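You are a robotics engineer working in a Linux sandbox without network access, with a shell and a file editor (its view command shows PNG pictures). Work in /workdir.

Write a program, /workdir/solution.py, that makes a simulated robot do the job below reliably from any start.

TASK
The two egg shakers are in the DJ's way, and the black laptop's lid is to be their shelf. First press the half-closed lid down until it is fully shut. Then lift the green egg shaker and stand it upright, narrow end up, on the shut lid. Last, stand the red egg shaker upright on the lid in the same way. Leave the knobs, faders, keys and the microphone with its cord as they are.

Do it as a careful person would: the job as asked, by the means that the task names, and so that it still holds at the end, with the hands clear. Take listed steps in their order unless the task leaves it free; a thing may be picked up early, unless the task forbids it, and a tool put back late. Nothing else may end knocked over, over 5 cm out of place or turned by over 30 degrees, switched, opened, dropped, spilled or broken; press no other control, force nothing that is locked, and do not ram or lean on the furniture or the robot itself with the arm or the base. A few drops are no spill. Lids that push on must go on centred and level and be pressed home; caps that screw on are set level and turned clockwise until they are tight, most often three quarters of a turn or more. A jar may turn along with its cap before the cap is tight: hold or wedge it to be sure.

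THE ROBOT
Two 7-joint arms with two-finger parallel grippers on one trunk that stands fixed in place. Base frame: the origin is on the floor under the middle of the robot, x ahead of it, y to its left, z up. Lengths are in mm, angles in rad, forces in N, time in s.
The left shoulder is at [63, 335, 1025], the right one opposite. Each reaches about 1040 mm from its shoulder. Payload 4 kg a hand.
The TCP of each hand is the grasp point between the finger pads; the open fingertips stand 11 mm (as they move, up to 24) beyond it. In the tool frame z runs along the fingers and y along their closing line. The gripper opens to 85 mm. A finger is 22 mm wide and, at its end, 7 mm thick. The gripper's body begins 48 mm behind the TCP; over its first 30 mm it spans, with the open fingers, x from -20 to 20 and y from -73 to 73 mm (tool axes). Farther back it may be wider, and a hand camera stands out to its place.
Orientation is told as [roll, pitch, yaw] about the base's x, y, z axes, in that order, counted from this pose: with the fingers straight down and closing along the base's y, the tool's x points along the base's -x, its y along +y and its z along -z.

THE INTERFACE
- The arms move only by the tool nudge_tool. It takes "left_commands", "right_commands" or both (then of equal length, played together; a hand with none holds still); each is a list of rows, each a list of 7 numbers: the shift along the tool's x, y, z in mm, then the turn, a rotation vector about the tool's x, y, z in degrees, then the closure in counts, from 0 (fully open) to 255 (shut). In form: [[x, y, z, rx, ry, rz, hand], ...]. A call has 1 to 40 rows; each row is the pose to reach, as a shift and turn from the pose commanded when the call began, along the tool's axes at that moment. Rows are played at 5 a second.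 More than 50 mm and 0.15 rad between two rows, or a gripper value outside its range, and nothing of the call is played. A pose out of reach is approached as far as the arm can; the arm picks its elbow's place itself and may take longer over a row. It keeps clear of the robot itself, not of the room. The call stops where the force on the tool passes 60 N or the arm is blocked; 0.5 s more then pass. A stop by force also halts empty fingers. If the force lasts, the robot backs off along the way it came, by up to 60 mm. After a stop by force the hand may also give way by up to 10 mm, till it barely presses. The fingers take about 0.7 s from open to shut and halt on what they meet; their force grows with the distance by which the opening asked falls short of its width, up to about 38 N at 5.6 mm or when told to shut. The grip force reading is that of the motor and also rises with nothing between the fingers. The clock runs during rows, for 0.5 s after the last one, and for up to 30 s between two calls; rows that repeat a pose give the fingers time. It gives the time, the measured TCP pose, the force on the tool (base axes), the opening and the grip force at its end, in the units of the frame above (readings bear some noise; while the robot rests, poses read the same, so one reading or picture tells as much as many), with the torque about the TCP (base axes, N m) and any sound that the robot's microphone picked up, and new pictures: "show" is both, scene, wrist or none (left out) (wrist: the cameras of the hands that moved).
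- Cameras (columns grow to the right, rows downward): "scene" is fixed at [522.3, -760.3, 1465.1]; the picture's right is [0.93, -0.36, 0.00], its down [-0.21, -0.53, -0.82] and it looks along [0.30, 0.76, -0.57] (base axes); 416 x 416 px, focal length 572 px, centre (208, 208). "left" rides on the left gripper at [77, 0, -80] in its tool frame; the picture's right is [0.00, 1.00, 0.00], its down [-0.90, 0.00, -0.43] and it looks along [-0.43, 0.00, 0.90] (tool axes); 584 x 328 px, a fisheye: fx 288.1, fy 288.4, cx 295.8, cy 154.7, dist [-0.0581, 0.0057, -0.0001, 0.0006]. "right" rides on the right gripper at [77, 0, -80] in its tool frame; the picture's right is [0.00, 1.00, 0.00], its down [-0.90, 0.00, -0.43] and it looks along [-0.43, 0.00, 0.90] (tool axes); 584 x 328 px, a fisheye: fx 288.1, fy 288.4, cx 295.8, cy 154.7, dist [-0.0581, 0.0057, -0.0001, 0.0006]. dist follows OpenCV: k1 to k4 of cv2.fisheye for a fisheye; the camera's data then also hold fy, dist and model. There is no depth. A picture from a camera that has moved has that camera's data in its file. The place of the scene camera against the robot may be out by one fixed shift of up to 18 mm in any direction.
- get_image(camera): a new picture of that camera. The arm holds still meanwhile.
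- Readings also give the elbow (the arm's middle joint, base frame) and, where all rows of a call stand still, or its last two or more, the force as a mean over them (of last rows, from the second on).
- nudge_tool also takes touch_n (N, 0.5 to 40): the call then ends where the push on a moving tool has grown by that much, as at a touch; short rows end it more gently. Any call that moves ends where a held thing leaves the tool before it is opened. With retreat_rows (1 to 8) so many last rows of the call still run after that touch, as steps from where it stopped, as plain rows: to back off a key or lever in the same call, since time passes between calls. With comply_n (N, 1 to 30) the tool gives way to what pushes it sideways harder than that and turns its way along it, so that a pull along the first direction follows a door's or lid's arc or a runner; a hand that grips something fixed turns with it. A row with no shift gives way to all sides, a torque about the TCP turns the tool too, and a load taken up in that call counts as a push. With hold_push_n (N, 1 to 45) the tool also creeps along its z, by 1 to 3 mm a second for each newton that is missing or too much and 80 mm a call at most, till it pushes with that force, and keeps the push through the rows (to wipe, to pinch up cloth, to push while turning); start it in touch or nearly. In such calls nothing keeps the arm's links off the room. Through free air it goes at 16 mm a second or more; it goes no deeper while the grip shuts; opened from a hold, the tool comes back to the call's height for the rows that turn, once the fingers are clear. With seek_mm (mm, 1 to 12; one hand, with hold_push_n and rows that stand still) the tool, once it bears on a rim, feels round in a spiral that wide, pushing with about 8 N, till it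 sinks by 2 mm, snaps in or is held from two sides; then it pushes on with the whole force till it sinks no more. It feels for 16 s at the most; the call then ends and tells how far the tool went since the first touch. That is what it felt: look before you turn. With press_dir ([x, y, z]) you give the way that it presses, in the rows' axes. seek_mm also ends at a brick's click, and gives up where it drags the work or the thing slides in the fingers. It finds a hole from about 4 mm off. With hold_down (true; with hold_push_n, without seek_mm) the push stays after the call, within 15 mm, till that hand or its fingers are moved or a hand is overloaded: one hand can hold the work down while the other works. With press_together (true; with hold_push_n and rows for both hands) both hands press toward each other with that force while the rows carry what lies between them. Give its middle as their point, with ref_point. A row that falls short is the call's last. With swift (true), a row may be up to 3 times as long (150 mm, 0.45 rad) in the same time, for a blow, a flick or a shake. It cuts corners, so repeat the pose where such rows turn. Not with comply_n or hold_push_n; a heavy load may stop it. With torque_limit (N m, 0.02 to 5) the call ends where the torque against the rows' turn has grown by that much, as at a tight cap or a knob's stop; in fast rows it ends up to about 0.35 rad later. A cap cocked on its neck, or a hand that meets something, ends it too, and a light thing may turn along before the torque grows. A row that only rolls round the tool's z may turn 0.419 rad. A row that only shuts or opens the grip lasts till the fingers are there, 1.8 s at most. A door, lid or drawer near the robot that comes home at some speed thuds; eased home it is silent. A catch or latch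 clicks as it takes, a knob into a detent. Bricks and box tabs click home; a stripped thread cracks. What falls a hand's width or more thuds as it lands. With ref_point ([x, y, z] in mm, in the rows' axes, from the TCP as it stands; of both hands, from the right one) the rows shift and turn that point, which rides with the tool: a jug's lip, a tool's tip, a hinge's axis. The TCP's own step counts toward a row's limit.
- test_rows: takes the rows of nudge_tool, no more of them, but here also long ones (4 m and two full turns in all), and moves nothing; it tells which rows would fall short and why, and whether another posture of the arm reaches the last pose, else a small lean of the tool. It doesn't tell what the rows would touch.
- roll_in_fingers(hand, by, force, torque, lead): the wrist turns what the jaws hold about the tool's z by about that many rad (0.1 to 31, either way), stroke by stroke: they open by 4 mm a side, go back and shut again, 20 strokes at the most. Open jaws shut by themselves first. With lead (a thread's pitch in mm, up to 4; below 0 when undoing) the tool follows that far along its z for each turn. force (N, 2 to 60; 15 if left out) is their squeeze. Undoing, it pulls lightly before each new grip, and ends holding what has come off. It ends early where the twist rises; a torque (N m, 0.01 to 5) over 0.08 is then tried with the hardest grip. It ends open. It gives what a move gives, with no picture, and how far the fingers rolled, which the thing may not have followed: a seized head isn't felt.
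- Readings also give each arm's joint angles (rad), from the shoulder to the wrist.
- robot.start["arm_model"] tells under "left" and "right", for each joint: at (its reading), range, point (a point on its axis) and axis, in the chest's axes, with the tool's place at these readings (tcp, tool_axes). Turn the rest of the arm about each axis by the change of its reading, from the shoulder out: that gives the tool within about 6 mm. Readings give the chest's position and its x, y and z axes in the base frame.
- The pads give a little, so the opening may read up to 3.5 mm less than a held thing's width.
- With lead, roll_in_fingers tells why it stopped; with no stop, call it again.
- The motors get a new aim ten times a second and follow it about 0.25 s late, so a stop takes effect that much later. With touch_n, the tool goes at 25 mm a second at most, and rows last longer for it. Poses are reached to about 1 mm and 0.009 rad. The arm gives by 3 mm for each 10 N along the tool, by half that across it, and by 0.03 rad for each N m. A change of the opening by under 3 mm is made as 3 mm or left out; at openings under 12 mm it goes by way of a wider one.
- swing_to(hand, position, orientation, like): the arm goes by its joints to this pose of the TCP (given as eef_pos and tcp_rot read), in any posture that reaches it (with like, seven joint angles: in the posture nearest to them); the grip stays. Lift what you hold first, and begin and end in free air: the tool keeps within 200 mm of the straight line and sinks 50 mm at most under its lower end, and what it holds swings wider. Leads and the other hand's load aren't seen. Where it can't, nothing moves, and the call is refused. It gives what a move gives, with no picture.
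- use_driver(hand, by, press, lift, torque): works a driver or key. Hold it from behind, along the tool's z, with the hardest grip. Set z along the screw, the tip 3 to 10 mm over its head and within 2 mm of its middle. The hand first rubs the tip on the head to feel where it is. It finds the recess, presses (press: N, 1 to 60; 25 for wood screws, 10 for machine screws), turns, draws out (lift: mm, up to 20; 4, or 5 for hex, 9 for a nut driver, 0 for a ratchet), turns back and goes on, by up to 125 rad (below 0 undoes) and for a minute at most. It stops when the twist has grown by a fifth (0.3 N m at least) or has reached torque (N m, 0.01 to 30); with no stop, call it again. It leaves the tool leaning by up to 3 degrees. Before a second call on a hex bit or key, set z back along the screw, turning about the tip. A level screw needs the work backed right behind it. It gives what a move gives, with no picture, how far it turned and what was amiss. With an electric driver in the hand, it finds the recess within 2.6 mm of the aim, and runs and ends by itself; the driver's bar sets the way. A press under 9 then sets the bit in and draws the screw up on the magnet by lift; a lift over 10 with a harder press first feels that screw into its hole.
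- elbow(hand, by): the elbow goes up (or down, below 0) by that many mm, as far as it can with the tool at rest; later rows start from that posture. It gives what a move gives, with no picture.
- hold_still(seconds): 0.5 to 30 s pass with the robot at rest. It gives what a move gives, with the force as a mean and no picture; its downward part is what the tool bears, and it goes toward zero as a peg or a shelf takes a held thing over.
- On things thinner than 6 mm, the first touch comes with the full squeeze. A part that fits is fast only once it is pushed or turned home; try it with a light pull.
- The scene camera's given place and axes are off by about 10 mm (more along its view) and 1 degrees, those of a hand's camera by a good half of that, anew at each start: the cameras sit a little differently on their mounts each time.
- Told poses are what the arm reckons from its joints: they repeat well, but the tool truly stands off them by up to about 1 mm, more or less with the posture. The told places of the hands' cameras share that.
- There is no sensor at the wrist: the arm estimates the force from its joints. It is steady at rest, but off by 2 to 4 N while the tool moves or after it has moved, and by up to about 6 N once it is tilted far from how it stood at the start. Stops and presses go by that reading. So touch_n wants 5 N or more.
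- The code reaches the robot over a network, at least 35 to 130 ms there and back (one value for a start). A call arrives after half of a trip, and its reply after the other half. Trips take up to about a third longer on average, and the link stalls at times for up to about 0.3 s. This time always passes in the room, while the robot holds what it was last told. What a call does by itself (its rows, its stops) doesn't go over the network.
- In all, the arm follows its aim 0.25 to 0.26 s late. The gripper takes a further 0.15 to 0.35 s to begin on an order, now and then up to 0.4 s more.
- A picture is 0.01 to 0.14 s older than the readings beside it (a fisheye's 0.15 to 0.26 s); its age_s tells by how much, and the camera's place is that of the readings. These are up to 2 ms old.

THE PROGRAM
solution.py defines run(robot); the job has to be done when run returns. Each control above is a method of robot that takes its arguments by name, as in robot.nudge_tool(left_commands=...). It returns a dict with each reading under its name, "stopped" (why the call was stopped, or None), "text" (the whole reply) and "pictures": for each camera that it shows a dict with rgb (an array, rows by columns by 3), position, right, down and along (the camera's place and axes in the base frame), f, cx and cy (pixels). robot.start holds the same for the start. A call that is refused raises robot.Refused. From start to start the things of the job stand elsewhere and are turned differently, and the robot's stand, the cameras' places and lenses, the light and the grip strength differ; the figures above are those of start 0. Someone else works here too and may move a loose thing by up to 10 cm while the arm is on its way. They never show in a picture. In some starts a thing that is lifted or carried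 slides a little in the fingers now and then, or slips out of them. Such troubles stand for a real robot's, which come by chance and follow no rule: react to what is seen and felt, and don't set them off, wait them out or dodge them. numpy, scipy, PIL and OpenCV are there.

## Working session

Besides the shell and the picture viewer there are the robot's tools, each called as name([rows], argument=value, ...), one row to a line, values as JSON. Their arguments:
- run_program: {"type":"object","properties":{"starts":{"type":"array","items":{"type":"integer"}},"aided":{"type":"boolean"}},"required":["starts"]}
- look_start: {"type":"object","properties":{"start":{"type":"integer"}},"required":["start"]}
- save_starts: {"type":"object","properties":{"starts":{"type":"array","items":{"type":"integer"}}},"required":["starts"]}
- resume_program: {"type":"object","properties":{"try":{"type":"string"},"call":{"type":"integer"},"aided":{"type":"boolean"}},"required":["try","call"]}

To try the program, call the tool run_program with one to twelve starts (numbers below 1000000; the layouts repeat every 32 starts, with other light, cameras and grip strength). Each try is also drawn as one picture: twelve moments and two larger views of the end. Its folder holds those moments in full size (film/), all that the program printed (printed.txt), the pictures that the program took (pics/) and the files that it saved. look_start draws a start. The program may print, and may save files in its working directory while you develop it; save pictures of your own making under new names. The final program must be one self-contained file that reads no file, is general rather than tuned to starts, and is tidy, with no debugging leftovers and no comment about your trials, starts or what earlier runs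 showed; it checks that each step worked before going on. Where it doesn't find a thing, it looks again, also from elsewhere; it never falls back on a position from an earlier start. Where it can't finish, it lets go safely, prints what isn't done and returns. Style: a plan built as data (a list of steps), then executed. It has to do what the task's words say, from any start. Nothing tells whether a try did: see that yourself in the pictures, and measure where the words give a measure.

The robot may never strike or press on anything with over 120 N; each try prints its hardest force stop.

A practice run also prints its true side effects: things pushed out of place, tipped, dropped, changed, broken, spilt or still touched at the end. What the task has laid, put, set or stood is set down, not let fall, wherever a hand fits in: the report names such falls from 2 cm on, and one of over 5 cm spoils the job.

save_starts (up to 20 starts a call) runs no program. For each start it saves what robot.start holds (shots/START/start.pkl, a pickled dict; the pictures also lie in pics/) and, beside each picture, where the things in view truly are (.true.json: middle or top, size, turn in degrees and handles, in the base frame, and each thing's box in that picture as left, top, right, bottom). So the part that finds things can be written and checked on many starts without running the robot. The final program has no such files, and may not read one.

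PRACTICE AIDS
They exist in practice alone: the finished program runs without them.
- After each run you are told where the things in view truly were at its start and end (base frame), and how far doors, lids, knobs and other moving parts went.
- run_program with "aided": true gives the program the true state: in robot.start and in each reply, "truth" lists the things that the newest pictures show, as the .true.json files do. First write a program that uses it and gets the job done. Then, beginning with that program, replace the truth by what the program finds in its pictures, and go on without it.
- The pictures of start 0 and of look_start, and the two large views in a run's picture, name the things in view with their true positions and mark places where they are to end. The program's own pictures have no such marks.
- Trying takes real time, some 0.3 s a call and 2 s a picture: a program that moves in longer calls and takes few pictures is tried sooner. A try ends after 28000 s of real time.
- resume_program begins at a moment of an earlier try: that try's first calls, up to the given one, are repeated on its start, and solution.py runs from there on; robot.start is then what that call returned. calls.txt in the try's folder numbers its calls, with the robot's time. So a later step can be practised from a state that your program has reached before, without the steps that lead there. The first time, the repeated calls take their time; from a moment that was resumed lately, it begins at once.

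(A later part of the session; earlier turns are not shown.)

run_program(starts=[82,157,159,106,118])

```text
start 82: the program ran to its end; ended at 120 s after 68 calls; force stops 0; side effects: none; picture: runs/027_start82/film.png
truly, at the start (base frame, mm): laptop lid middle [1013.0, -59.0, 883.0], turned to 28.8 degrees (shut 0.0, open 116.0); egg shaker middle [643.0, -206.0, 879.0], turned 15.0 degrees; laptop middle [1002.0, -67.0, 810.0], turned -52.0 degrees; egg shaker middle [796.0, -373.0, 879.0], turned -124.0 degrees; controller left play key middle [538.0, -277.0, 837.0], slid to -0.0 (shut 0.0, open 2.0); jog wheel cover middle [452.0, -51.0, 800.0], turned 110.0 degrees; controller left cue key middle [558.0, -296.0, 837.0], slid to -0.0 (shut 0.0, open 2.0); controller left pad one middle [560.0, -255.0, 837.0], slid to -0.0 (shut 0.0, open 2.0); controller left sync key middle [577.0, -315.0, 837.0], slid to -0.0 (shut 0.0, open 2.0); controller left pad two middle [576.0, -270.0, 837.0], slid to -0.0 (shut 0.0, open 2.0); mixer channel one fader middle [558.0, 180.0, 880.0], slid to 57.0 (shut 0.0, open 60.0); mixer channel two fader middle [576.0, 157.0, 879.0], slid to 54.0 (shut 0.0, open 60.0); controller left pad three middle [592.0, -286.0, 837.0], slid to -0.0 (shut 0.0, open 2.0); mixer channel three fader middle [599.0, 139.0, 880.0], slid to 57.0 (shut 0.0, open 60.0); twist tie middle [543.0, 53.0, 802.0], turned -135.0 degrees; controller left pad four middle [607.0, -301.0, 837.0], slid to -0.0 (shut 0.0, open 2.0)
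truly, at the end (base frame, mm): laptop lid middle [1001.0, -68.0, 826.0], turned to -0.0 degrees (shut 0.0, open 116.0); egg shaker middle [908.0, -37.0, 857.0], turned 6.0 degrees; laptop middle [1002.0, -67.0, 810.0], turned -52.0 degrees; egg shaker middle [985.0, -133.0, 857.0], turned -100.0 degrees; broadcast microphone middle [456.0, -126.0, 1203.0], turned to -0.1 degrees (shut -40.0, open 30.0); microphone yoke middle [474.0, -91.0, 1234.0], turned to 19.1 degrees (shut -60.0, open 60.0); controller left gain knob middle [741.0, -242.0, 846.0], turned to 135.0 degrees (shut 0.0, open 270.0); controller browse knob middle [767.0, -270.0, 845.0], turned to 0.0 degrees (shut 0.0, open 270.0); mixer main fader middle [692.0, -34.0, 873.0], slid to -0.0 (shut 0.0, open 60.0); controller cord middle [800.0, -204.0, 807.0]; controller right gain knob middle [795.0, -295.0, 846.0], turned to 135.0 degrees (shut 0.0, open 270.0); controller left treble knob middle [724.0, -260.0, 846.0], turned to 135.0 degrees (shut 0.0, open 270.0); drumstick middle [722.0, -136.0, 807.0], turned 134.0 degrees; drumstick middle [723.0, -157.0, 807.0], turned 134.0 degrees; controller master knob middle [746.0, -292.0, 846.0], turned to 135.0 degrees (shut 0.0, open 270.0); controller right treble knob middle [778.0, -313.0, 846.0], turned to 135.0 degrees (shut 0.0, open 270.0)
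truly, parts that move: laptop lid turns from 0 (shut) to 116 (open) degrees: 28.8 at the start, -0 to 28.8 on the way, -0 at the end; controller left play key slides from 0 (shut) to 2 (open) mm: -0 at the start, -0 to -0 on the way, -0 at the end; controller left cue key slides from 0 (shut) to 2 (open) mm: -0 at the start, -0 to -0 on the way, -0 at the end; controller left pad one slides from 0 (shut) to 2 (open) mm: -0 at the start, -0 to -0 on the way, -0 at the end; controller left sync key slides from 0 (shut) to 2 (open) mm: -0 at the start, -0 to -0 on the way, -0 at the end; controller left pad two slides from 0 (shut) to 2 (open) mm: -0 at the start, -0 to -0 on the way, -0 at the end; mixer channel one fader slides from 0 (shut) to 60 (open) mm: 57 at the start, 57 to 57 on the way, 57 at the end; mixer channel two fader slides from 0 (shut) to 60 (open) mm: 54 at the start, 54 to 54 on the way, 54 at the end
Done: find the egg shakers and the controller.
Done: press the laptop's lid shut.
Done: stand the green egg shaker on the lid.
Done: stand the red egg shaker on the lid.
Done: check the shelf with the hand clear.

start 157: the program ran to its end; ended at 113 s after 67 calls; force stops 0; side effects: mic cord is still touched; picture: runs/027_start157/film.png
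truly, at the start (base frame, mm): laptop lid middle [1020.0, -91.0, 884.0], turned to 29.3 degrees (shut 0.0, open 116.0); egg shaker middle [664.0, -180.0, 879.0], turned -46.0 degrees; laptop middle [1008.0, -99.0, 810.0], turned -56.0 degrees; egg shaker middle [837.0, -343.0, 879.0], turned 24.0 degrees; broadcast microphone middle [427.0, -59.0, 1203.0], turned to -0.1 degrees (shut -40.0, open 30.0); microphone yoke middle [458.0, -35.0, 1234.0], turned to -1.0 degrees (shut -60.0, open 60.0); mixer channel one fader middle [594.0, 215.0, 880.0], slid to 57.0 (shut 0.0, open 60.0); mixer channel two fader middle [612.0, 193.0, 879.0], slid to 54.0 (shut 0.0, open 60.0); mixer channel three fader middle [634.0, 175.0, 880.0], slid to 57.0 (shut 0.0, open 60.0); mixer channel four fader middle [654.0, 154.0, 880.0], slid to 57.0 (shut 0.0, open 60.0); mixer channel one pan knob middle [622.0, 243.0, 886.0], turned to 135.0 degrees (shut 0.0, open 270.0); mixer channel two pan knob middle [642.0, 223.0, 886.0], turned to 135.0 degrees (shut 0.0, open 270.0); jog wheel cover middle [487.0, -15.0, 800.0], turned 110.0 degrees; twist tie middle [578.0, 89.0, 802.0], turned -135.0 degrees; mixer channel five fader middle [674.0, 134.0, 880.0], slid to 57.0 (shut 0.0, open 60.0); mixer channel three pan knob middle [662.0, 203.0, 886.0], turned to 135.0 degrees (shut 0.0, open 270.0)
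truly, at the end (base frame, mm): laptop lid middle [1007.0, -100.0, 826.0], turned to -0.0 degrees (shut 0.0, open 116.0); egg shaker middle [919.0, -64.0, 857.0], turned -61.0 degrees; laptop middle [1008.0, -99.0, 810.0], turned -56.0 degrees; egg shaker middle [988.0, -163.0, 857.0], turned 33.0 degrees; controller left gain knob middle [776.0, -207.0, 846.0], turned to 135.0 degrees (shut 0.0, open 270.0); controller browse knob middle [802.0, -235.0, 845.0], turned to 0.0 degrees (shut 0.0, open 270.0); broadcast microphone middle [428.0, -60.0, 1201.0], turned to -3.0 degrees (shut -40.0, open 30.0); controller right gain knob middle [831.0, -260.0, 846.0], turned to 135.0 degrees (shut 0.0, open 270.0); controller left treble knob middle [759.0, -225.0, 846.0], turned to 135.0 degrees (shut 0.0, open 270.0); controller master knob middle [781.0, -256.0, 846.0], turned to 135.0 degrees (shut 0.0, open 270.0); microphone yoke middle [460.0, -37.0, 1234.0], turned to -1.6 degrees (shut -60.0, open 60.0); controller right treble knob middle [813.0, -278.0, 846.0], turned to 135.0 degrees (shut 0.0, open 270.0); controller left bass knob middle [741.0, -242.0, 846.0], turned to 135.0 degrees (shut 0.0, open 270.0); controller right bass knob middle [796.0, -296.0, 846.0], turned to 135.0 degrees (shut 0.0, open 270.0); controller cord middle [818.0, -188.0, 807.0]; controller load key middle [764.0, -273.0, 837.0], slid to -0.0 (shut 0.0, open 2.0)
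truly, parts that move: laptop lid turns from 0 (shut) to 116 (open) degrees: 29.3 at the start, -0 to 29.3 on the way, -0 at the end; broadcast microphone turns from -40 (shut) to 30 (open) degrees: -0.1 at the start, -3 to -0.1 on the way, -3 at the end; microphone yoke turns from -60 (shut) to 60 (open) degrees: -1 at the start, -1.6 to -1 on the way, -1.6 at the end; mixer channel one fader slides from 0 (shut) to 60 (open) mm: 57 at the start, 57 to 57 on the way, 57 at the end; mixer channel two fader slides from 0 (shut) to 60 (open) mm: 54 at the start, 54 to 54 on the way, 54 at the end; mixer channel three fader slides from 0 (shut) to 60 (open) mm: 57 at the start, 57 to 57 on the way, 57 at the end; mixer channel four fader slides from 0 (shut) to 60 (open) mm: 57 at the start, 57 to 57 on the way, 57 at the end; mixer channel one pan knob turns from 0 (shut) to 270 (open) degrees: 135 at the start, 135 to 135 on the way, 135 at the end
Done: find the egg shakers and the controller.
Done: press the laptop's lid shut.
Done: stand the green egg shaker on the lid.
Done: stand the red egg shaker on the lid.
Done: check the shelf with the hand clear.

start 159: the program ran to its end; ended at 102 s after 67 calls; force stops 0; side effects: none; picture: runs/027_start159/film.png
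truly, at the start (base frame, mm): laptop lid middle [913.0, -123.0, 885.0], turned to 30.0 degrees (shut 0.0, open 116.0); egg shaker middle [653.0, -250.0, 879.0], turned 127.0 degrees; laptop middle [902.0, -133.0, 810.0], turned -45.0 degrees; egg shaker middle [795.0, -397.0, 879.0], turned -137.0 degrees; broadcast microphone middle [422.0, -109.0, 1203.0], turned to 0.1 degrees (shut -40.0, open 30.0); microphone boom arm middle [512.0, 71.0, 1334.0], turned to 4.7 degrees (shut -22.0, open 25.0); mixer channel one fader middle [558.0, 179.0, 880.0], slid to 57.0 (shut 0.0, open 60.0); mixer channel two fader middle [577.0, 157.0, 879.0], slid to 54.0 (shut 0.0, open 60.0); jog wheel cover middle [452.0, -51.0, 800.0], turned 110.0 degrees; controller left sync key middle [577.0, -315.0, 837.0], slid to -0.0 (shut 0.0, open 2.0); controller left cue key middle [558.0, -296.0, 837.0], slid to -0.0 (shut 0.0, open 2.0); mixer channel three fader middle [599.0, 139.0, 880.0], slid to 57.0 (shut 0.0, open 60.0); controller left play key middle [538.0, -277.0, 837.0], slid to -0.0 (shut 0.0, open 2.0); mixer channel four fader middle [619.0, 119.0, 880.0], slid to 57.0 (shut 0.0, open 60.0); controller left tempo slider middle [621.0, -319.0, 843.0], slid to 20.0 (shut 0.0, open 40.0); twist tie middle [543.0, 53.0, 802.0], turned -135.0 degrees
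truly, at the end (base frame, mm): laptop lid middle [901.0, -134.0, 826.0], turned to -0.0 degrees (shut 0.0, open 116.0); egg shaker middle [806.0, -117.0, 857.0], turned 117.0 degrees; laptop middle [902.0, -133.0, 810.0], turned -45.0 degrees; egg shaker middle [891.0, -200.0, 857.0], turned -131.0 degrees; broadcast microphone middle [422.0, -109.0, 1203.0], turned to 0.1 degrees (shut -40.0, open 30.0); microphone yoke middle [443.0, -76.0, 1234.0], turned to 17.0 degrees (shut -60.0, open 60.0); controller left gain knob middle [741.0, -242.0, 846.0], turned to 135.0 degrees (shut 0.0, open 270.0); controller left treble knob middle [723.0, -260.0, 846.0], turned to 135.0 degrees (shut 0.0, open 270.0); controller browse knob middle [767.0, -270.0, 845.0], turned to 0.0 degrees (shut 0.0, open 270.0); controller left bass knob middle [706.0, -278.0, 846.0], turned to 135.0 degrees (shut 0.0, open 270.0); controller master knob middle [746.0, -292.0, 846.0], turned to 135.0 degrees (shut 0.0, open 270.0); left jog wheel middle [649.0, -222.0, 844.0], turned to -0.1 degrees (shut 0.0, open 360.0); controller right gain knob middle [795.0, -296.0, 846.0], turned to 135.0 degrees (shut 0.0, open 270.0); controller left filter knob middle [688.0, -296.0, 846.0], turned to 135.0 degrees (shut 0.0, open 270.0); controller right treble knob middle [778.0, -313.0, 846.0], turned to 135.0 degrees (shut 0.0, open 270.0); controller load key middle [729.0, -309.0, 837.0], slid to -0.0 (shut 0.0, open 2.0)
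truly, parts that move: laptop lid turns from 0 (shut) to 116 (open) degrees: 30 at the start, -0 to 30 on the way, -0 at the end; broadcast microphone turns from -40 (shut) to 30 (open) degrees: 0.1 at the start, 0.1 to 0.1 on the way, 0.1 at the end; microphone boom arm turns from -22 (shut) to 25 (open) degrees: 4.7 at the start, 4.7 to 4.7 on the way, 4.7 at the end; mixer channel one fader slides from 0 (shut) to 60 (open) mm: 57 at the start, 57 to 57 on the way, 57 at the end; mixer channel two fader slides from 0 (shut) to 60 (open) mm: 54 at the start, 54 to 54 on the way, 54 at the end; controller left sync key slides from 0 (shut) to 2 (open) mm: -0 at the start, -0 to -0 on the way, -0 at the end; controller left cue key slides from 0 (shut) to 2 (open) mm: -0 at the start, -0 to -0 on the way, -0 at the end; mixer channel three fader slides from 0 (shut) to 60 (open) mm: 57 at the start, 57 to 57 on the way, 57 at the end
Done: find the egg shakers and the controller.
Done: press the laptop's lid shut.
Done: stand the green egg shaker on the lid.
Done: stand the red egg shaker on the lid.
Done: check the shelf with the hand clear.

start 106: the program ran to its end; ended at 101 s after 66 calls; force stops 0; side effects: none; picture: runs/027_start106/film.png
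truly, at the start (base frame, mm): laptop lid middle [658.0, -682.0, 885.0], turned to 30.0 degrees (shut 0.0, open 116.0); egg shaker middle [431.0, -562.0, 879.0], turned -166.0 degrees; laptop middle [644.0, -682.0, 810.0], turned -90.0 degrees; egg shaker middle [419.0, -796.0, 879.0], turned -84.0 degrees; broadcast microphone middle [305.0, -271.0, 1203.0], turned to -0.0 degrees (shut -40.0, open 30.0); microphone yoke middle [344.0, -277.0, 1234.0], turned to 0.0 degrees (shut -60.0, open 60.0); left jog wheel middle [402.0, -566.0, 844.0], turned to -0.0 degrees (shut 0.0, open 360.0); controller left pad one middle [315.0, -527.0, 837.0], slid to -0.0 (shut 0.0, open 2.0); controller left pad two middle [316.0, -549.0, 837.0], slid to -0.0 (shut 0.0, open 2.0); controller left pad three middle [316.0, -571.0, 837.0], slid to -0.0 (shut 0.0, open 2.0); controller left play key middle [284.0, -527.0, 837.0], slid to -0.0 (shut 0.0, open 2.0); controller left cue key middle [285.0, -554.0, 837.0], slid to -0.0 (shut 0.0, open 2.0); controller left pad four middle [316.0, -593.0, 837.0], slid to -0.0 (shut 0.0, open 2.0); controller left tempo slider middle [313.0, -615.0, 843.0], slid to 20.0 (shut 0.0, open 40.0); controller left sync key middle [285.0, -581.0, 837.0], slid to -0.0 (shut 0.0, open 2.0); controller left filter knob middle [377.0, -646.0, 846.0], turned to 135.0 degrees (shut 0.0, open 270.0)
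truly, at the end (base frame, mm): laptop lid middle [642.0, -682.0, 826.0], turned to -0.0 degrees (shut 0.0, open 116.0); egg shaker middle [591.0, -602.0, 857.0], turned -177.0 degrees; laptop middle [644.0, -682.0, 810.0], turned -90.0 degrees; egg shaker middle [591.0, -721.0, 857.0], turned -69.0 degrees; controller left gain knob middle [452.0, -645.0, 846.0], turned to 135.0 degrees (shut 0.0, open 270.0); controller left treble knob middle [427.0, -646.0, 846.0], turned to 135.0 degrees (shut 0.0, open 270.0); controller browse knob middle [451.0, -683.0, 845.0], turned to 0.0 degrees (shut 0.0, open 270.0); controller left bass knob middle [402.0, -646.0, 846.0], turned to 135.0 degrees (shut 0.0, open 270.0); controller master knob middle [421.0, -684.0, 846.0], turned to 135.0 degrees (shut 0.0, open 270.0); broadcast microphone middle [305.0, -271.0, 1203.0], turned to -0.0 degrees (shut -40.0, open 30.0); left jog wheel middle [402.0, -566.0, 844.0], turned to -0.6 degrees (shut 0.0, open 360.0); controller right gain knob middle [453.0, -721.0, 846.0], turned to 135.0 degrees (shut 0.0, open 270.0); controller left filter knob middle [377.0, -646.0, 846.0], turned to 135.0 degrees (shut 0.0, open 270.0); microphone yoke middle [344.0, -277.0, 1234.0], turned to 0.0 degrees (shut -60.0, open 60.0); controller right treble knob middle [428.0, -722.0, 846.0], turned to 135.0 degrees (shut 0.0, open 270.0); controller load key middle [397.0, -684.0, 837.0], slid to -0.0 (shut 0.0, open 2.0)
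truly, parts that move: laptop lid turns from 0 (shut) to 116 (open) degrees: 30 at the start, -0 to 30 on the way, -0 at the end; broadcast microphone turns from -40 (shut) to 30 (open) degrees: -0 at the start, -0 to -0 on the way, -0 at the end; microphone yoke turns from -60 (shut) to 60 (open) degrees: 0 at the start, 0 to 0 on the way, 0 at the end; left jog wheel turns from 0 (shut) to 360 (open) degrees: -0 at the start, -0.6 to -0 on the way, -0.6 at the end; controller left pad one slides from 0 (shut) to 2 (open) mm: -0 at the start, -0 to -0 on the way, -0 at the end; controller left pad two slides from 0 (shut) to 2 (open) mm: -0 at the start, -0 to -0 on the way, -0 at the end; controller left pad three slides from 0 (shut) to 2 (open) mm: -0 at the start, -0 to -0 on the way, -0 at the end; controller left play key slides from 0 (shut) to 2 (open) mm: -0 at the start, -0 to -0 on the way, -0 at the end
Done: find the egg shakers and the controller.
Done: press the laptop's lid shut.
Done: stand the green egg shaker on the lid.
Done: stand the red egg shaker on the lid.
Done: check the shelf with the hand clear.

start 118: the program ran to its end; ended at 109 s after 67 calls; force stops 0; side effects: none; picture: runs/027_start118/film.png
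truly, at the start (base frame, mm): laptop lid middle [994.0, -46.0, 884.0], turned to 29.3 degrees (shut 0.0, open 116.0); egg shaker middle [649.0, -151.0, 879.0], turned -135.0 degrees; laptop middle [983.0, -54.0, 810.0], turned -56.0 degrees; egg shaker middle [832.0, -317.0, 879.0], turned 118.0 degrees; broadcast microphone middle [372.0, -11.0, 1203.0], turned to -0.0 degrees (shut -40.0, open 30.0); microphone yoke middle [404.0, 12.0, 1234.0], turned to 0.0 degrees (shut -60.0, open 60.0); microphone boom arm middle [486.0, 159.0, 1334.0], turned to -0.0 degrees (shut -22.0, open 25.0); mixer channel one fader middle [558.0, 250.0, 880.0], slid to 57.0 (shut 0.0, open 60.0); mixer channel one pan knob middle [587.0, 278.0, 886.0], turned to 135.0 degrees (shut 0.0, open 270.0); mixer channel one echo knob middle [603.0, 294.0, 889.0], turned to 0.0 degrees (shut 0.0, open 270.0); mixer channel two fader middle [577.0, 228.0, 879.0], slid to 54.0 (shut 0.0, open 60.0); mixer channel one monitor knob middle [619.0, 310.0, 892.0], turned to 0.0 degrees (shut 0.0, open 270.0); mixer channel two pan knob middle [607.0, 258.0, 886.0], turned to 135.0 degrees (shut 0.0, open 270.0); mixer channel one bass knob middle [635.0, 326.0, 895.0], turned to 135.0 degrees (shut 0.0, open 270.0); mixer channel two echo knob middle [623.0, 274.0, 889.0], turned to 0.0 degrees (shut 0.0, open 270.0); mixer channel two monitor knob middle [639.0, 290.0, 892.0], turned to 0.0 degrees (shut 0.0, open 270.0)
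truly, at the end (base frame, mm): laptop lid middle [981.0, -55.0, 826.0], turned to -0.0 degrees (shut 0.0, open 116.0); egg shaker middle [896.0, -21.0, 857.0], turned -144.0 degrees; laptop middle [983.0, -54.0, 810.0], turned -56.0 degrees; egg shaker middle [963.0, -119.0, 857.0], turned 132.0 degrees; controller left gain knob middle [741.0, -172.0, 846.0], turned to 135.0 degrees (shut 0.0, open 270.0); controller browse knob middle [767.0, -200.0, 845.0], turned to 0.0 degrees (shut 0.0, open 270.0); controller right gain knob middle [795.0, -225.0, 846.0], turned to 135.0 degrees (shut 0.0, open 270.0); controller left treble knob middle [723.0, -189.0, 846.0], turned to 135.0 degrees (shut 0.0, open 270.0); controller master knob middle [746.0, -221.0, 846.0], turned to 135.0 degrees (shut 0.0, open 270.0); controller right treble knob middle [778.0, -243.0, 846.0], turned to 135.0 degrees (shut 0.0, open 270.0); controller cord middle [787.0, -152.0, 807.0]; controller left bass knob middle [706.0, -207.0, 846.0], turned to 135.0 degrees (shut 0.0, open 270.0); controller right bass knob middle [760.0, -260.0, 846.0], turned to 135.0 degrees (shut 0.0, open 270.0); controller load key middle [729.0, -238.0, 837.0], slid to -0.0 (shut 0.0, open 2.0); drumstick middle [723.0, -86.0, 807.0], turned 134.0 degrees; drumstick middle [722.0, -65.0, 807.0], turned 134.0 degrees
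truly, parts that move: laptop lid turns from 0 (shut) to 116 (open) degrees: 29.3 at the start, -0 to 29.3 on the way, -0 at the end; broadcast microphone turns from -40 (shut) to 30 (open) degrees: -0 at the start, -0 to -0 on the way, -0 at the end; microphone yoke turns from -60 (shut) to 60 (open) degrees: 0 at the start, 0 to 0 on the way, 0 at the end; microphone boom arm turns from -22 (shut) to 25 (open) degrees: -0 at the start, -0 to -0 on the way, -0 at the end; mixer channel one fader slides from 0 (shut) to 60 (open) mm: 57 at the start, 57 to 57 on the way, 57 at the end; mixer channel one pan knob turns from 0 (shut) to 270 (open) degrees: 135 at the start, 135 to 135 on the way, 135 at the end; mixer channel one echo knob turns from 0 (shut) to 270 (open) degrees: 0 at the start, 0 to 0 on the way, 0 at the end; mixer channel two fader slides from 0 (shut) to 60 (open) mm: 54 at the start, 54 to 54 on the way, 54 at the end
Done: find the egg shakers and the controller.
Done: press the laptop's lid shut.
Done: stand the green egg shaker on the lid.
Done: stand the red egg shaker on the lid.
Done: check the shelf with the hand clear.
```

```bash
cd /workdir && ls && python3 dev/brief.py 027 2>&1 | head -80 && ls runs/027_start157 runs/027_start157/film shots/157 shots/157/pics 2>/dev/null | head -80
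```

```text
__pycache__
build.sh
dev
final.sh
final_v1.py
pics
runs
shots
solution.py
src
start0
027_start106 sw34..68 swings 3 deck q0.64 z798.6 lap 30 q0.5 press 30.33 lap 5 q0.5 |g 25/0.0 g40.0 d-2.05 i0.31/2 |r 20/0.0 g41.2 d2.06 i0.14/2
027_start118 sw35..74 swings 3 deck q0.71 z800.5 lap 30 q0.49 press 29.46 lap 0 q0.74 |g 40/0.0 g40.0 d2.2 i0.38/2 |r 45/0.0 g39.6 d3.18 d3.18 i0.2/2
027_start157 sw31..79 swings 3 deck q0.7 z799.1 lap 30 q0.66 press 29.48 lap 0 q0.76 |g 40/0.0 g40.3 d2.88 i0.18/2 |r 50/0.0 c70:5 c45:5 c45:5 c0:5 g38.9 d10.82 d10.82 i0.17/2
027_start159 sw40..71 swings 3 deck q0.66 z799.0 lap 32 q0.61 press 29.69 lap 4 q0.39 |g 25/0.0 c0:5 g40.8 d2.09 i0.18/2 |r 30/0.0 c0:5 g41.7 d3.36 d3.36 i0.13/2
027_start82 sw34..81 swings 3 deck q0.71 z800.8 lap 29 q0.43 press 28.86 lap 0 q0.66 |g 40/0.0 g40.8 d4.25 d3.95 i0.18/2 |r 50/0.0 c45:4 g39.6 d5.08 d5.08 i0.15/2
runs/027_start157:
calls.txt
film
film.png
log.pkl
notes.txt
pics
printed.txt
solution.py

runs/027_start157/film:
00_0s.png
01_20s.png
02_25s.png
03_42s.png
04_49s.png
05_63s.png
06_70s.png
07_81s.png
08_88s.png
09_101s.png
10_107s.png
11_113s.png

shots/157:
pics
start.pkl

shots/157/pics:
000_left.json
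000_left.png
000_left.true.json
000_right.json
000_right.png
000_right.true.json
000_scene.json
000_scene.png
000_scene.true.json
```

```bash
cd /workdir && cat src/a_head* src/d_arm*
```

```text
"""Shut the laptop's lid, then stand the green and the red egg shaker upright on it.

Lengths are in mm and angles in rad. The right arm does all the work, guided by its hand camera.
"""
from contextlib import suppress
from dataclasses import dataclass
from itertools import product
from typing import Sequence

import cv2
import numpy as np
from scipy.ndimage import map_coordinates
from scipy.optimize import least_squares, minimize
from scipy.spatial.transform import Rotation

UP = np.array([0.0, 0.0, 1.0])
FINGERS_DOWN = np.diag([-1.0, 1.0, -1.0])

# An egg shaker's radius along its axis, from the flat foot to the narrow end.
EGG_PROFILE = np.array([(-28, 9.0), (-25, 13.0), (-19, 17.7), (-12, 19.7), (-5, 20.5), (3, 18.9), (11, 17.4),
                        (18, 14.5), (24, 10.2), (27.5, 6.0)])
EGG_FOOT = 28.0
EGG_WAIST = -5.0

# The laptop and the DJ controller; heights count from the table's top.
LID_WIDTH, LID_DEPTH, LID_THICKNESS, HINGE_HEIGHT = 360.0, 234.0, 5.0, 24.0
DECK_HALF_WIDTH, DECK_FRONT, DECK_BACK, DECK_HEIGHT = 175.0, -136.0, 70.0, 36.0
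WHEEL_OFFSET, WHEEL_RADIUS, WHEEL_HEIGHT = 118.0, 54.0, 51.0
LID_TOP = HINGE_HEIGHT + LID_THICKNESS

# What the hand stays above, in the controller's axes: left, right, near, far, height.
KEEP_OUT = [
    (-178, 178, -139, 73, DECK_HEIGHT),
    (-178, 178, -130, -73, 42),  # keys
    (-51, 51, -132, 62, 58),  # knobs and faders
    (-82, -58, -125, -52, 54),  # tempo faders
    (154, 178, -125, -52, 54),
    (-700, -182, 125, 700, 110),  # the mixer
]

# The arm.
UPPER_ARM, FOREARM, HAND_LENGTH = 421.0, 314.0, 310.0
EASY_STRETCH, FULL_STRETCH = 706.0, 722.0  # from the shoulder to the wrist
ELBOW_OUT, ELBOW_LEAST = np.radians(50), np.radians(25)
FULLY_OPEN = 85.0
CAMERA_SEAT, CAMERA_AIM = np.array([77.0, 0.0, -80.0]), np.array([-0.25, 0.0, 0.97])
SAFE_HEIGHT, TURNING_HEIGHT = 140.0, 260.0
SLIPPED = "left the tool"  # how a move tells that the held thing is gone


class Trouble(Exception):
    """A step cannot be finished."""


# ---------------------------------------------------------------- geometry

def unit(vector):
    return np.asarray(vector, float) / np.linalg.norm(vector)


def level(heading):
    """The horizontal unit vector of a heading."""
    return np.stack([np.cos(heading), np.sin(heading), np.zeros_like(heading)], -1)


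def heading_of(vector):
    return np.arctan2(vector[..., 1], vector[..., 0])


def attitude(heading, tilt):
    """Tool axes with the fingers tilted from straight down toward a heading, the camera on top."""
    ahead = level(float(heading))
    x = np.cos(tilt) * ahead + np.sin(tilt) * UP
    z = np.sin(tilt) * ahead - np.cos(tilt) * UP
    return np.column_stack([x, np.cross(z, x), z])


def rolled(axes, angle):
    return axes @ Rotation.from_rotvec([0, 0, angle]).as_matrix()


def lean_of(axis):
    return np.arccos(np.clip(axis[2], -1, 1))


def turn_between(axes, other):
    return np.arccos(np.clip((np.sum(axes * other, (-2, -1)) - 1) / 2, -1, 1))


def pose_error(pose, goal):
    """The shift and the turn that lead from a pose to a goal, both in mm."""
    return np.r_[goal[0] - pose[0], HAND_LENGTH * Rotation.from_matrix(goal[1] @ pose[1].T).as_rotvec()]


def through(poses, step, turn=0.12):
    """The straight way from the first of these poses through the others, in even steps and turns."""
    path = []
    for (start, axes), (end, end_axes) in zip(poses, poses[1:]):
        twist = Rotation.from_matrix(axes.T @ end_axes).as_rotvec()
        count = int(max(np.linalg.norm(end - start) / step, np.linalg.norm(twist) / turn)) + 1
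        path += [(start + share * (end - start), axes @ Rotation.from_rotvec(share * twist).as_matrix())
                 for share in np.arange(1, count + 1) / count]
    return path


def raised(pose, height):
    return pose[0] + height * UP, pose[1]


def backed_off(pose, distance):
    """A pose drawn back along the fingers and a little upward."""
    return pose[0] - distance * pose[1][:, 2] + distance / 4 * UP, pose[1]


# ---------------------------------------------------------------- the arm

class Arm:
    """The right arm: its model, its latest readings and its moves. A pose is (TCP, tool axes)."""

    def __init__(self, robot):
        self.robot, self.reply, self.opening = robot, robot.start, FULLY_OPEN
        self.mount = np.zeros(6)
        self.leftmost = np.pi
        model = robot.start["arm_model"]["right"]
        chest, origin = np.array(robot.start["chest axes"]).T, np.array(robot.start["chest position"])
        self.rest, self.limits = np.array(model["at"]), np.array(model["range"]).T
        self.pivots = np.array(model["point"]) @ chest.T + origin
        self.hinges = np.array([unit(axis) for axis in model["axis"]]) @ chest.T
        self.rest_pose = chest @ model["tcp"] + origin, chest @ np.array(model["tool_axes"]).T
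        self.shoulder = self.pivots[1]

    # ---- readings

    @property
    def pose(self):
        axes = Rotation.from_euler("xyz", self.reply["right_tcp_rot"]).as_matrix() @ FINGERS_DOWN
        return np.array(self.reply["right_eef_pos"], float), axes

    @property
    def joints(self):
        return np.array(self.reply["right_joint angles"])

    @property
    def gap(self):
        return self.reply["right_finger_gap"]

    def is_at(self, pose):
        return np.linalg.norm(self.pose[0] - pose[0]) < 6 and turn_between(self.pose[1], pose[1]) < 0.05

    def view(self):
        picture = self.robot.get_image(camera="right")["pictures"]["right"]
        return View(picture, (*self.pose, self.gap), self.mount)

    # ---- the model

    def bearing(self, point):
        return heading_of(point - self.shoulder)

    def chain(self, joints):
        """The tool's pose at these joint angles, with a point on each joint's axis and that axis."""
        turn, shift, pivots, hinges = np.eye(3), np.zeros(3), [], []
        turns = Rotation.from_rotvec(self.hinges * (joints - self.rest)[:, None]).as_matrix()
        for joint, pivot, hinge in zip(turns, self.pivots, self.hinges):
            pivots.append(turn @ pivot + shift)
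            hinges.append(turn @ hinge)
            shift, turn = shift + turn @ (pivot - joint @ pivot), turn @ joint
        return (turn @ self.rest_pose[0] + shift, turn @ self.rest_pose[1]), np.array(pivots), np.array(hinges)

    def swivel(self, pivots):
        """How far the elbow is turned from upright to the right, about the line from shoulder to wrist."""
        elbow, wrist = pivots[[3, 5]] - self.shoulder
        right = unit(np.cross(wrist, UP))
        return np.arctan2(elbow @ right, elbow @ np.cross(right, unit(wrist)))

    def posture(self, pose):
        """The joint angles nearest to a pose with the elbow up and to the right, and whether they meet it."""
        def errors(joints):
            present, pivots, _ = self.chain(joints)
            return np.r_[pose_error(present, pose), 10 * (self.swivel(pivots) - ELBOW_OUT)]

        low, high = self.limits[0] + 0.2, self.limits[1] - 0.2
        low[1] = 0.05
        first = [self.bearing(pose[0]) - 0.8, 0.6, -0.9, 1.4, 0.5, 1.0, 0.0]
        best = least_squares(errors, first, bounds=(low, high), max_nfev=60)
        return best.x, np.linalg.norm(best.fun[:6]) < 2 and abs(best.fun[6]) < 3

    def reaches(self, tcp, axes, furthest=EASY_STRETCH):
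        """Whether the wrist lies neither too far, nor too near, nor toward the microphone on the left."""
        wrist = tcp - HAND_LENGTH * axes[..., 2] - self.shoulder
        stretch = np.linalg.norm(wrist, axis=-1)
        spread = (UPPER_ARM ** 2 + stretch ** 2 - FOREARM ** 2) / (2 * UPPER_ARM * stretch)
        steepness = np.arcsin(wrist[..., 2] / stretch) + np.arccos(np.clip(spread, -1, 1))
        return (300 < stretch) & (stretch < furthest) & (steepness < 1.5) & (heading_of(wrist) < self.leftmost)

    def elbow_strays(self, *poses, least=ELBOW_LEAST):
        """Whether following these poses by least joint motion would bring the elbow in toward the microphone.

        With the elbow upright the wrist may come straight, and then the elbow can wander far in a short move.
        """
        joints = self.joints
        for pose in through([self.pose, *poses], 35) + [poses[-1]]:
            present, pivots, hinges = self.chain(joints)
            if self.swivel(pivots) < least or (pivots[3] - self.shoulder) @ level(self.leftmost + np.pi / 2) > -20:
                return True
            rates = np.c_[np.cross(hinges, present[0] - pivots), HAND_LENGTH * hinges]
            joints = joints + rates @ np.linalg.solve(rates.T @ rates + 200 * np.eye(6), pose_error(present, pose))
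        return False

    def overhead(self, pose, height):
        """A pose lifted to a height, and drawn in or out as far as the reach needs it."""
        tcp, outward = np.r_[pose[0][:2], max(height, pose[0][2])], level(self.bearing(pose[0]))
        shifts = [shift for shift in range(-300, 301, 10) if self.reaches(tcp + shift * outward, pose[1])]
        return tcp + min(shifts, key=abs, default=0) * outward, pose[1]

    def vantage(self, target, floor, distance, tilt, veer=0.0, roll=0.0):
        """A reachable pose above a floor that shows a target from about this distance and tilt, or None."""
        for change, further in product(sorted(np.arange(-0.8, 0.81, 0.04), key=abs), range(0, 121, 15)):
            axes = rolled(attitude(self.bearing(target) + veer, tilt + change), roll)
            tcp = target - axes @ (CAMERA_SEAT + (distance + further) * CAMERA_AIM)
            if tilt + change < 1.15 and tcp[2] > floor and self.reaches(tcp, axes):
                return tcp, axes
        return None

    # ---- moves; each gives why it stopped, or None

    def move(self, *poses, step=35.0, settle=0, **options):
        """Go straight through poses, so many mm a row, at the opening now wanted."""
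        path = through([self.pose, *poses], step) + [poses[-1]] * settle
        closure = 3 * (FULLY_OPEN - self.opening)
        while path:
            (tcp, axes), part, path = self.pose, path[:40], path[40:]
            rows = [np.r_[(place - tcp) @ axes, Rotation.from_matrix(axes.T @ turn).as_rotvec(degrees=True), closure]
                    for place, turn in part]
            self.reply = self.robot.nudge_tool(right_commands=np.array(rows).tolist(), **options)
            if self.reply["stopped"] or not self.is_at(part[-1]):
                break
        return self.reply["stopped"]

    def grip(self, opening):
        self.opening = opening
        return self.move(self.pose, settle=2)

    def swing(self, pose):
        """Go to a pose by the joints. Where that is refused, make most of the way in rows first."""
        joints, _ = self.posture(pose)
        angles = Rotation.from_matrix(pose[1] @ FINGERS_DOWN).as_euler("xyz")
        goal = dict(hand="right", position=pose[0].tolist(), orientation=angles.tolist(), like=joints.tolist())
        try:
            self.reply = self.robot.swing_to(**goal)
        except self.robot.Refused:
            note("REFUSED swing")
            way = zip(np.linspace(self.pose[0], pose[0], 6), np.linspace(self.joints, joints, 6))
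            if not self.move(*[(tcp, self.chain(posture)[0][1]) for tcp, posture in way][1:]):
                with suppress(self.robot.Refused):
                    self.reply = self.robot.swing_to(**goal)
        return self.reply["stopped"]
```

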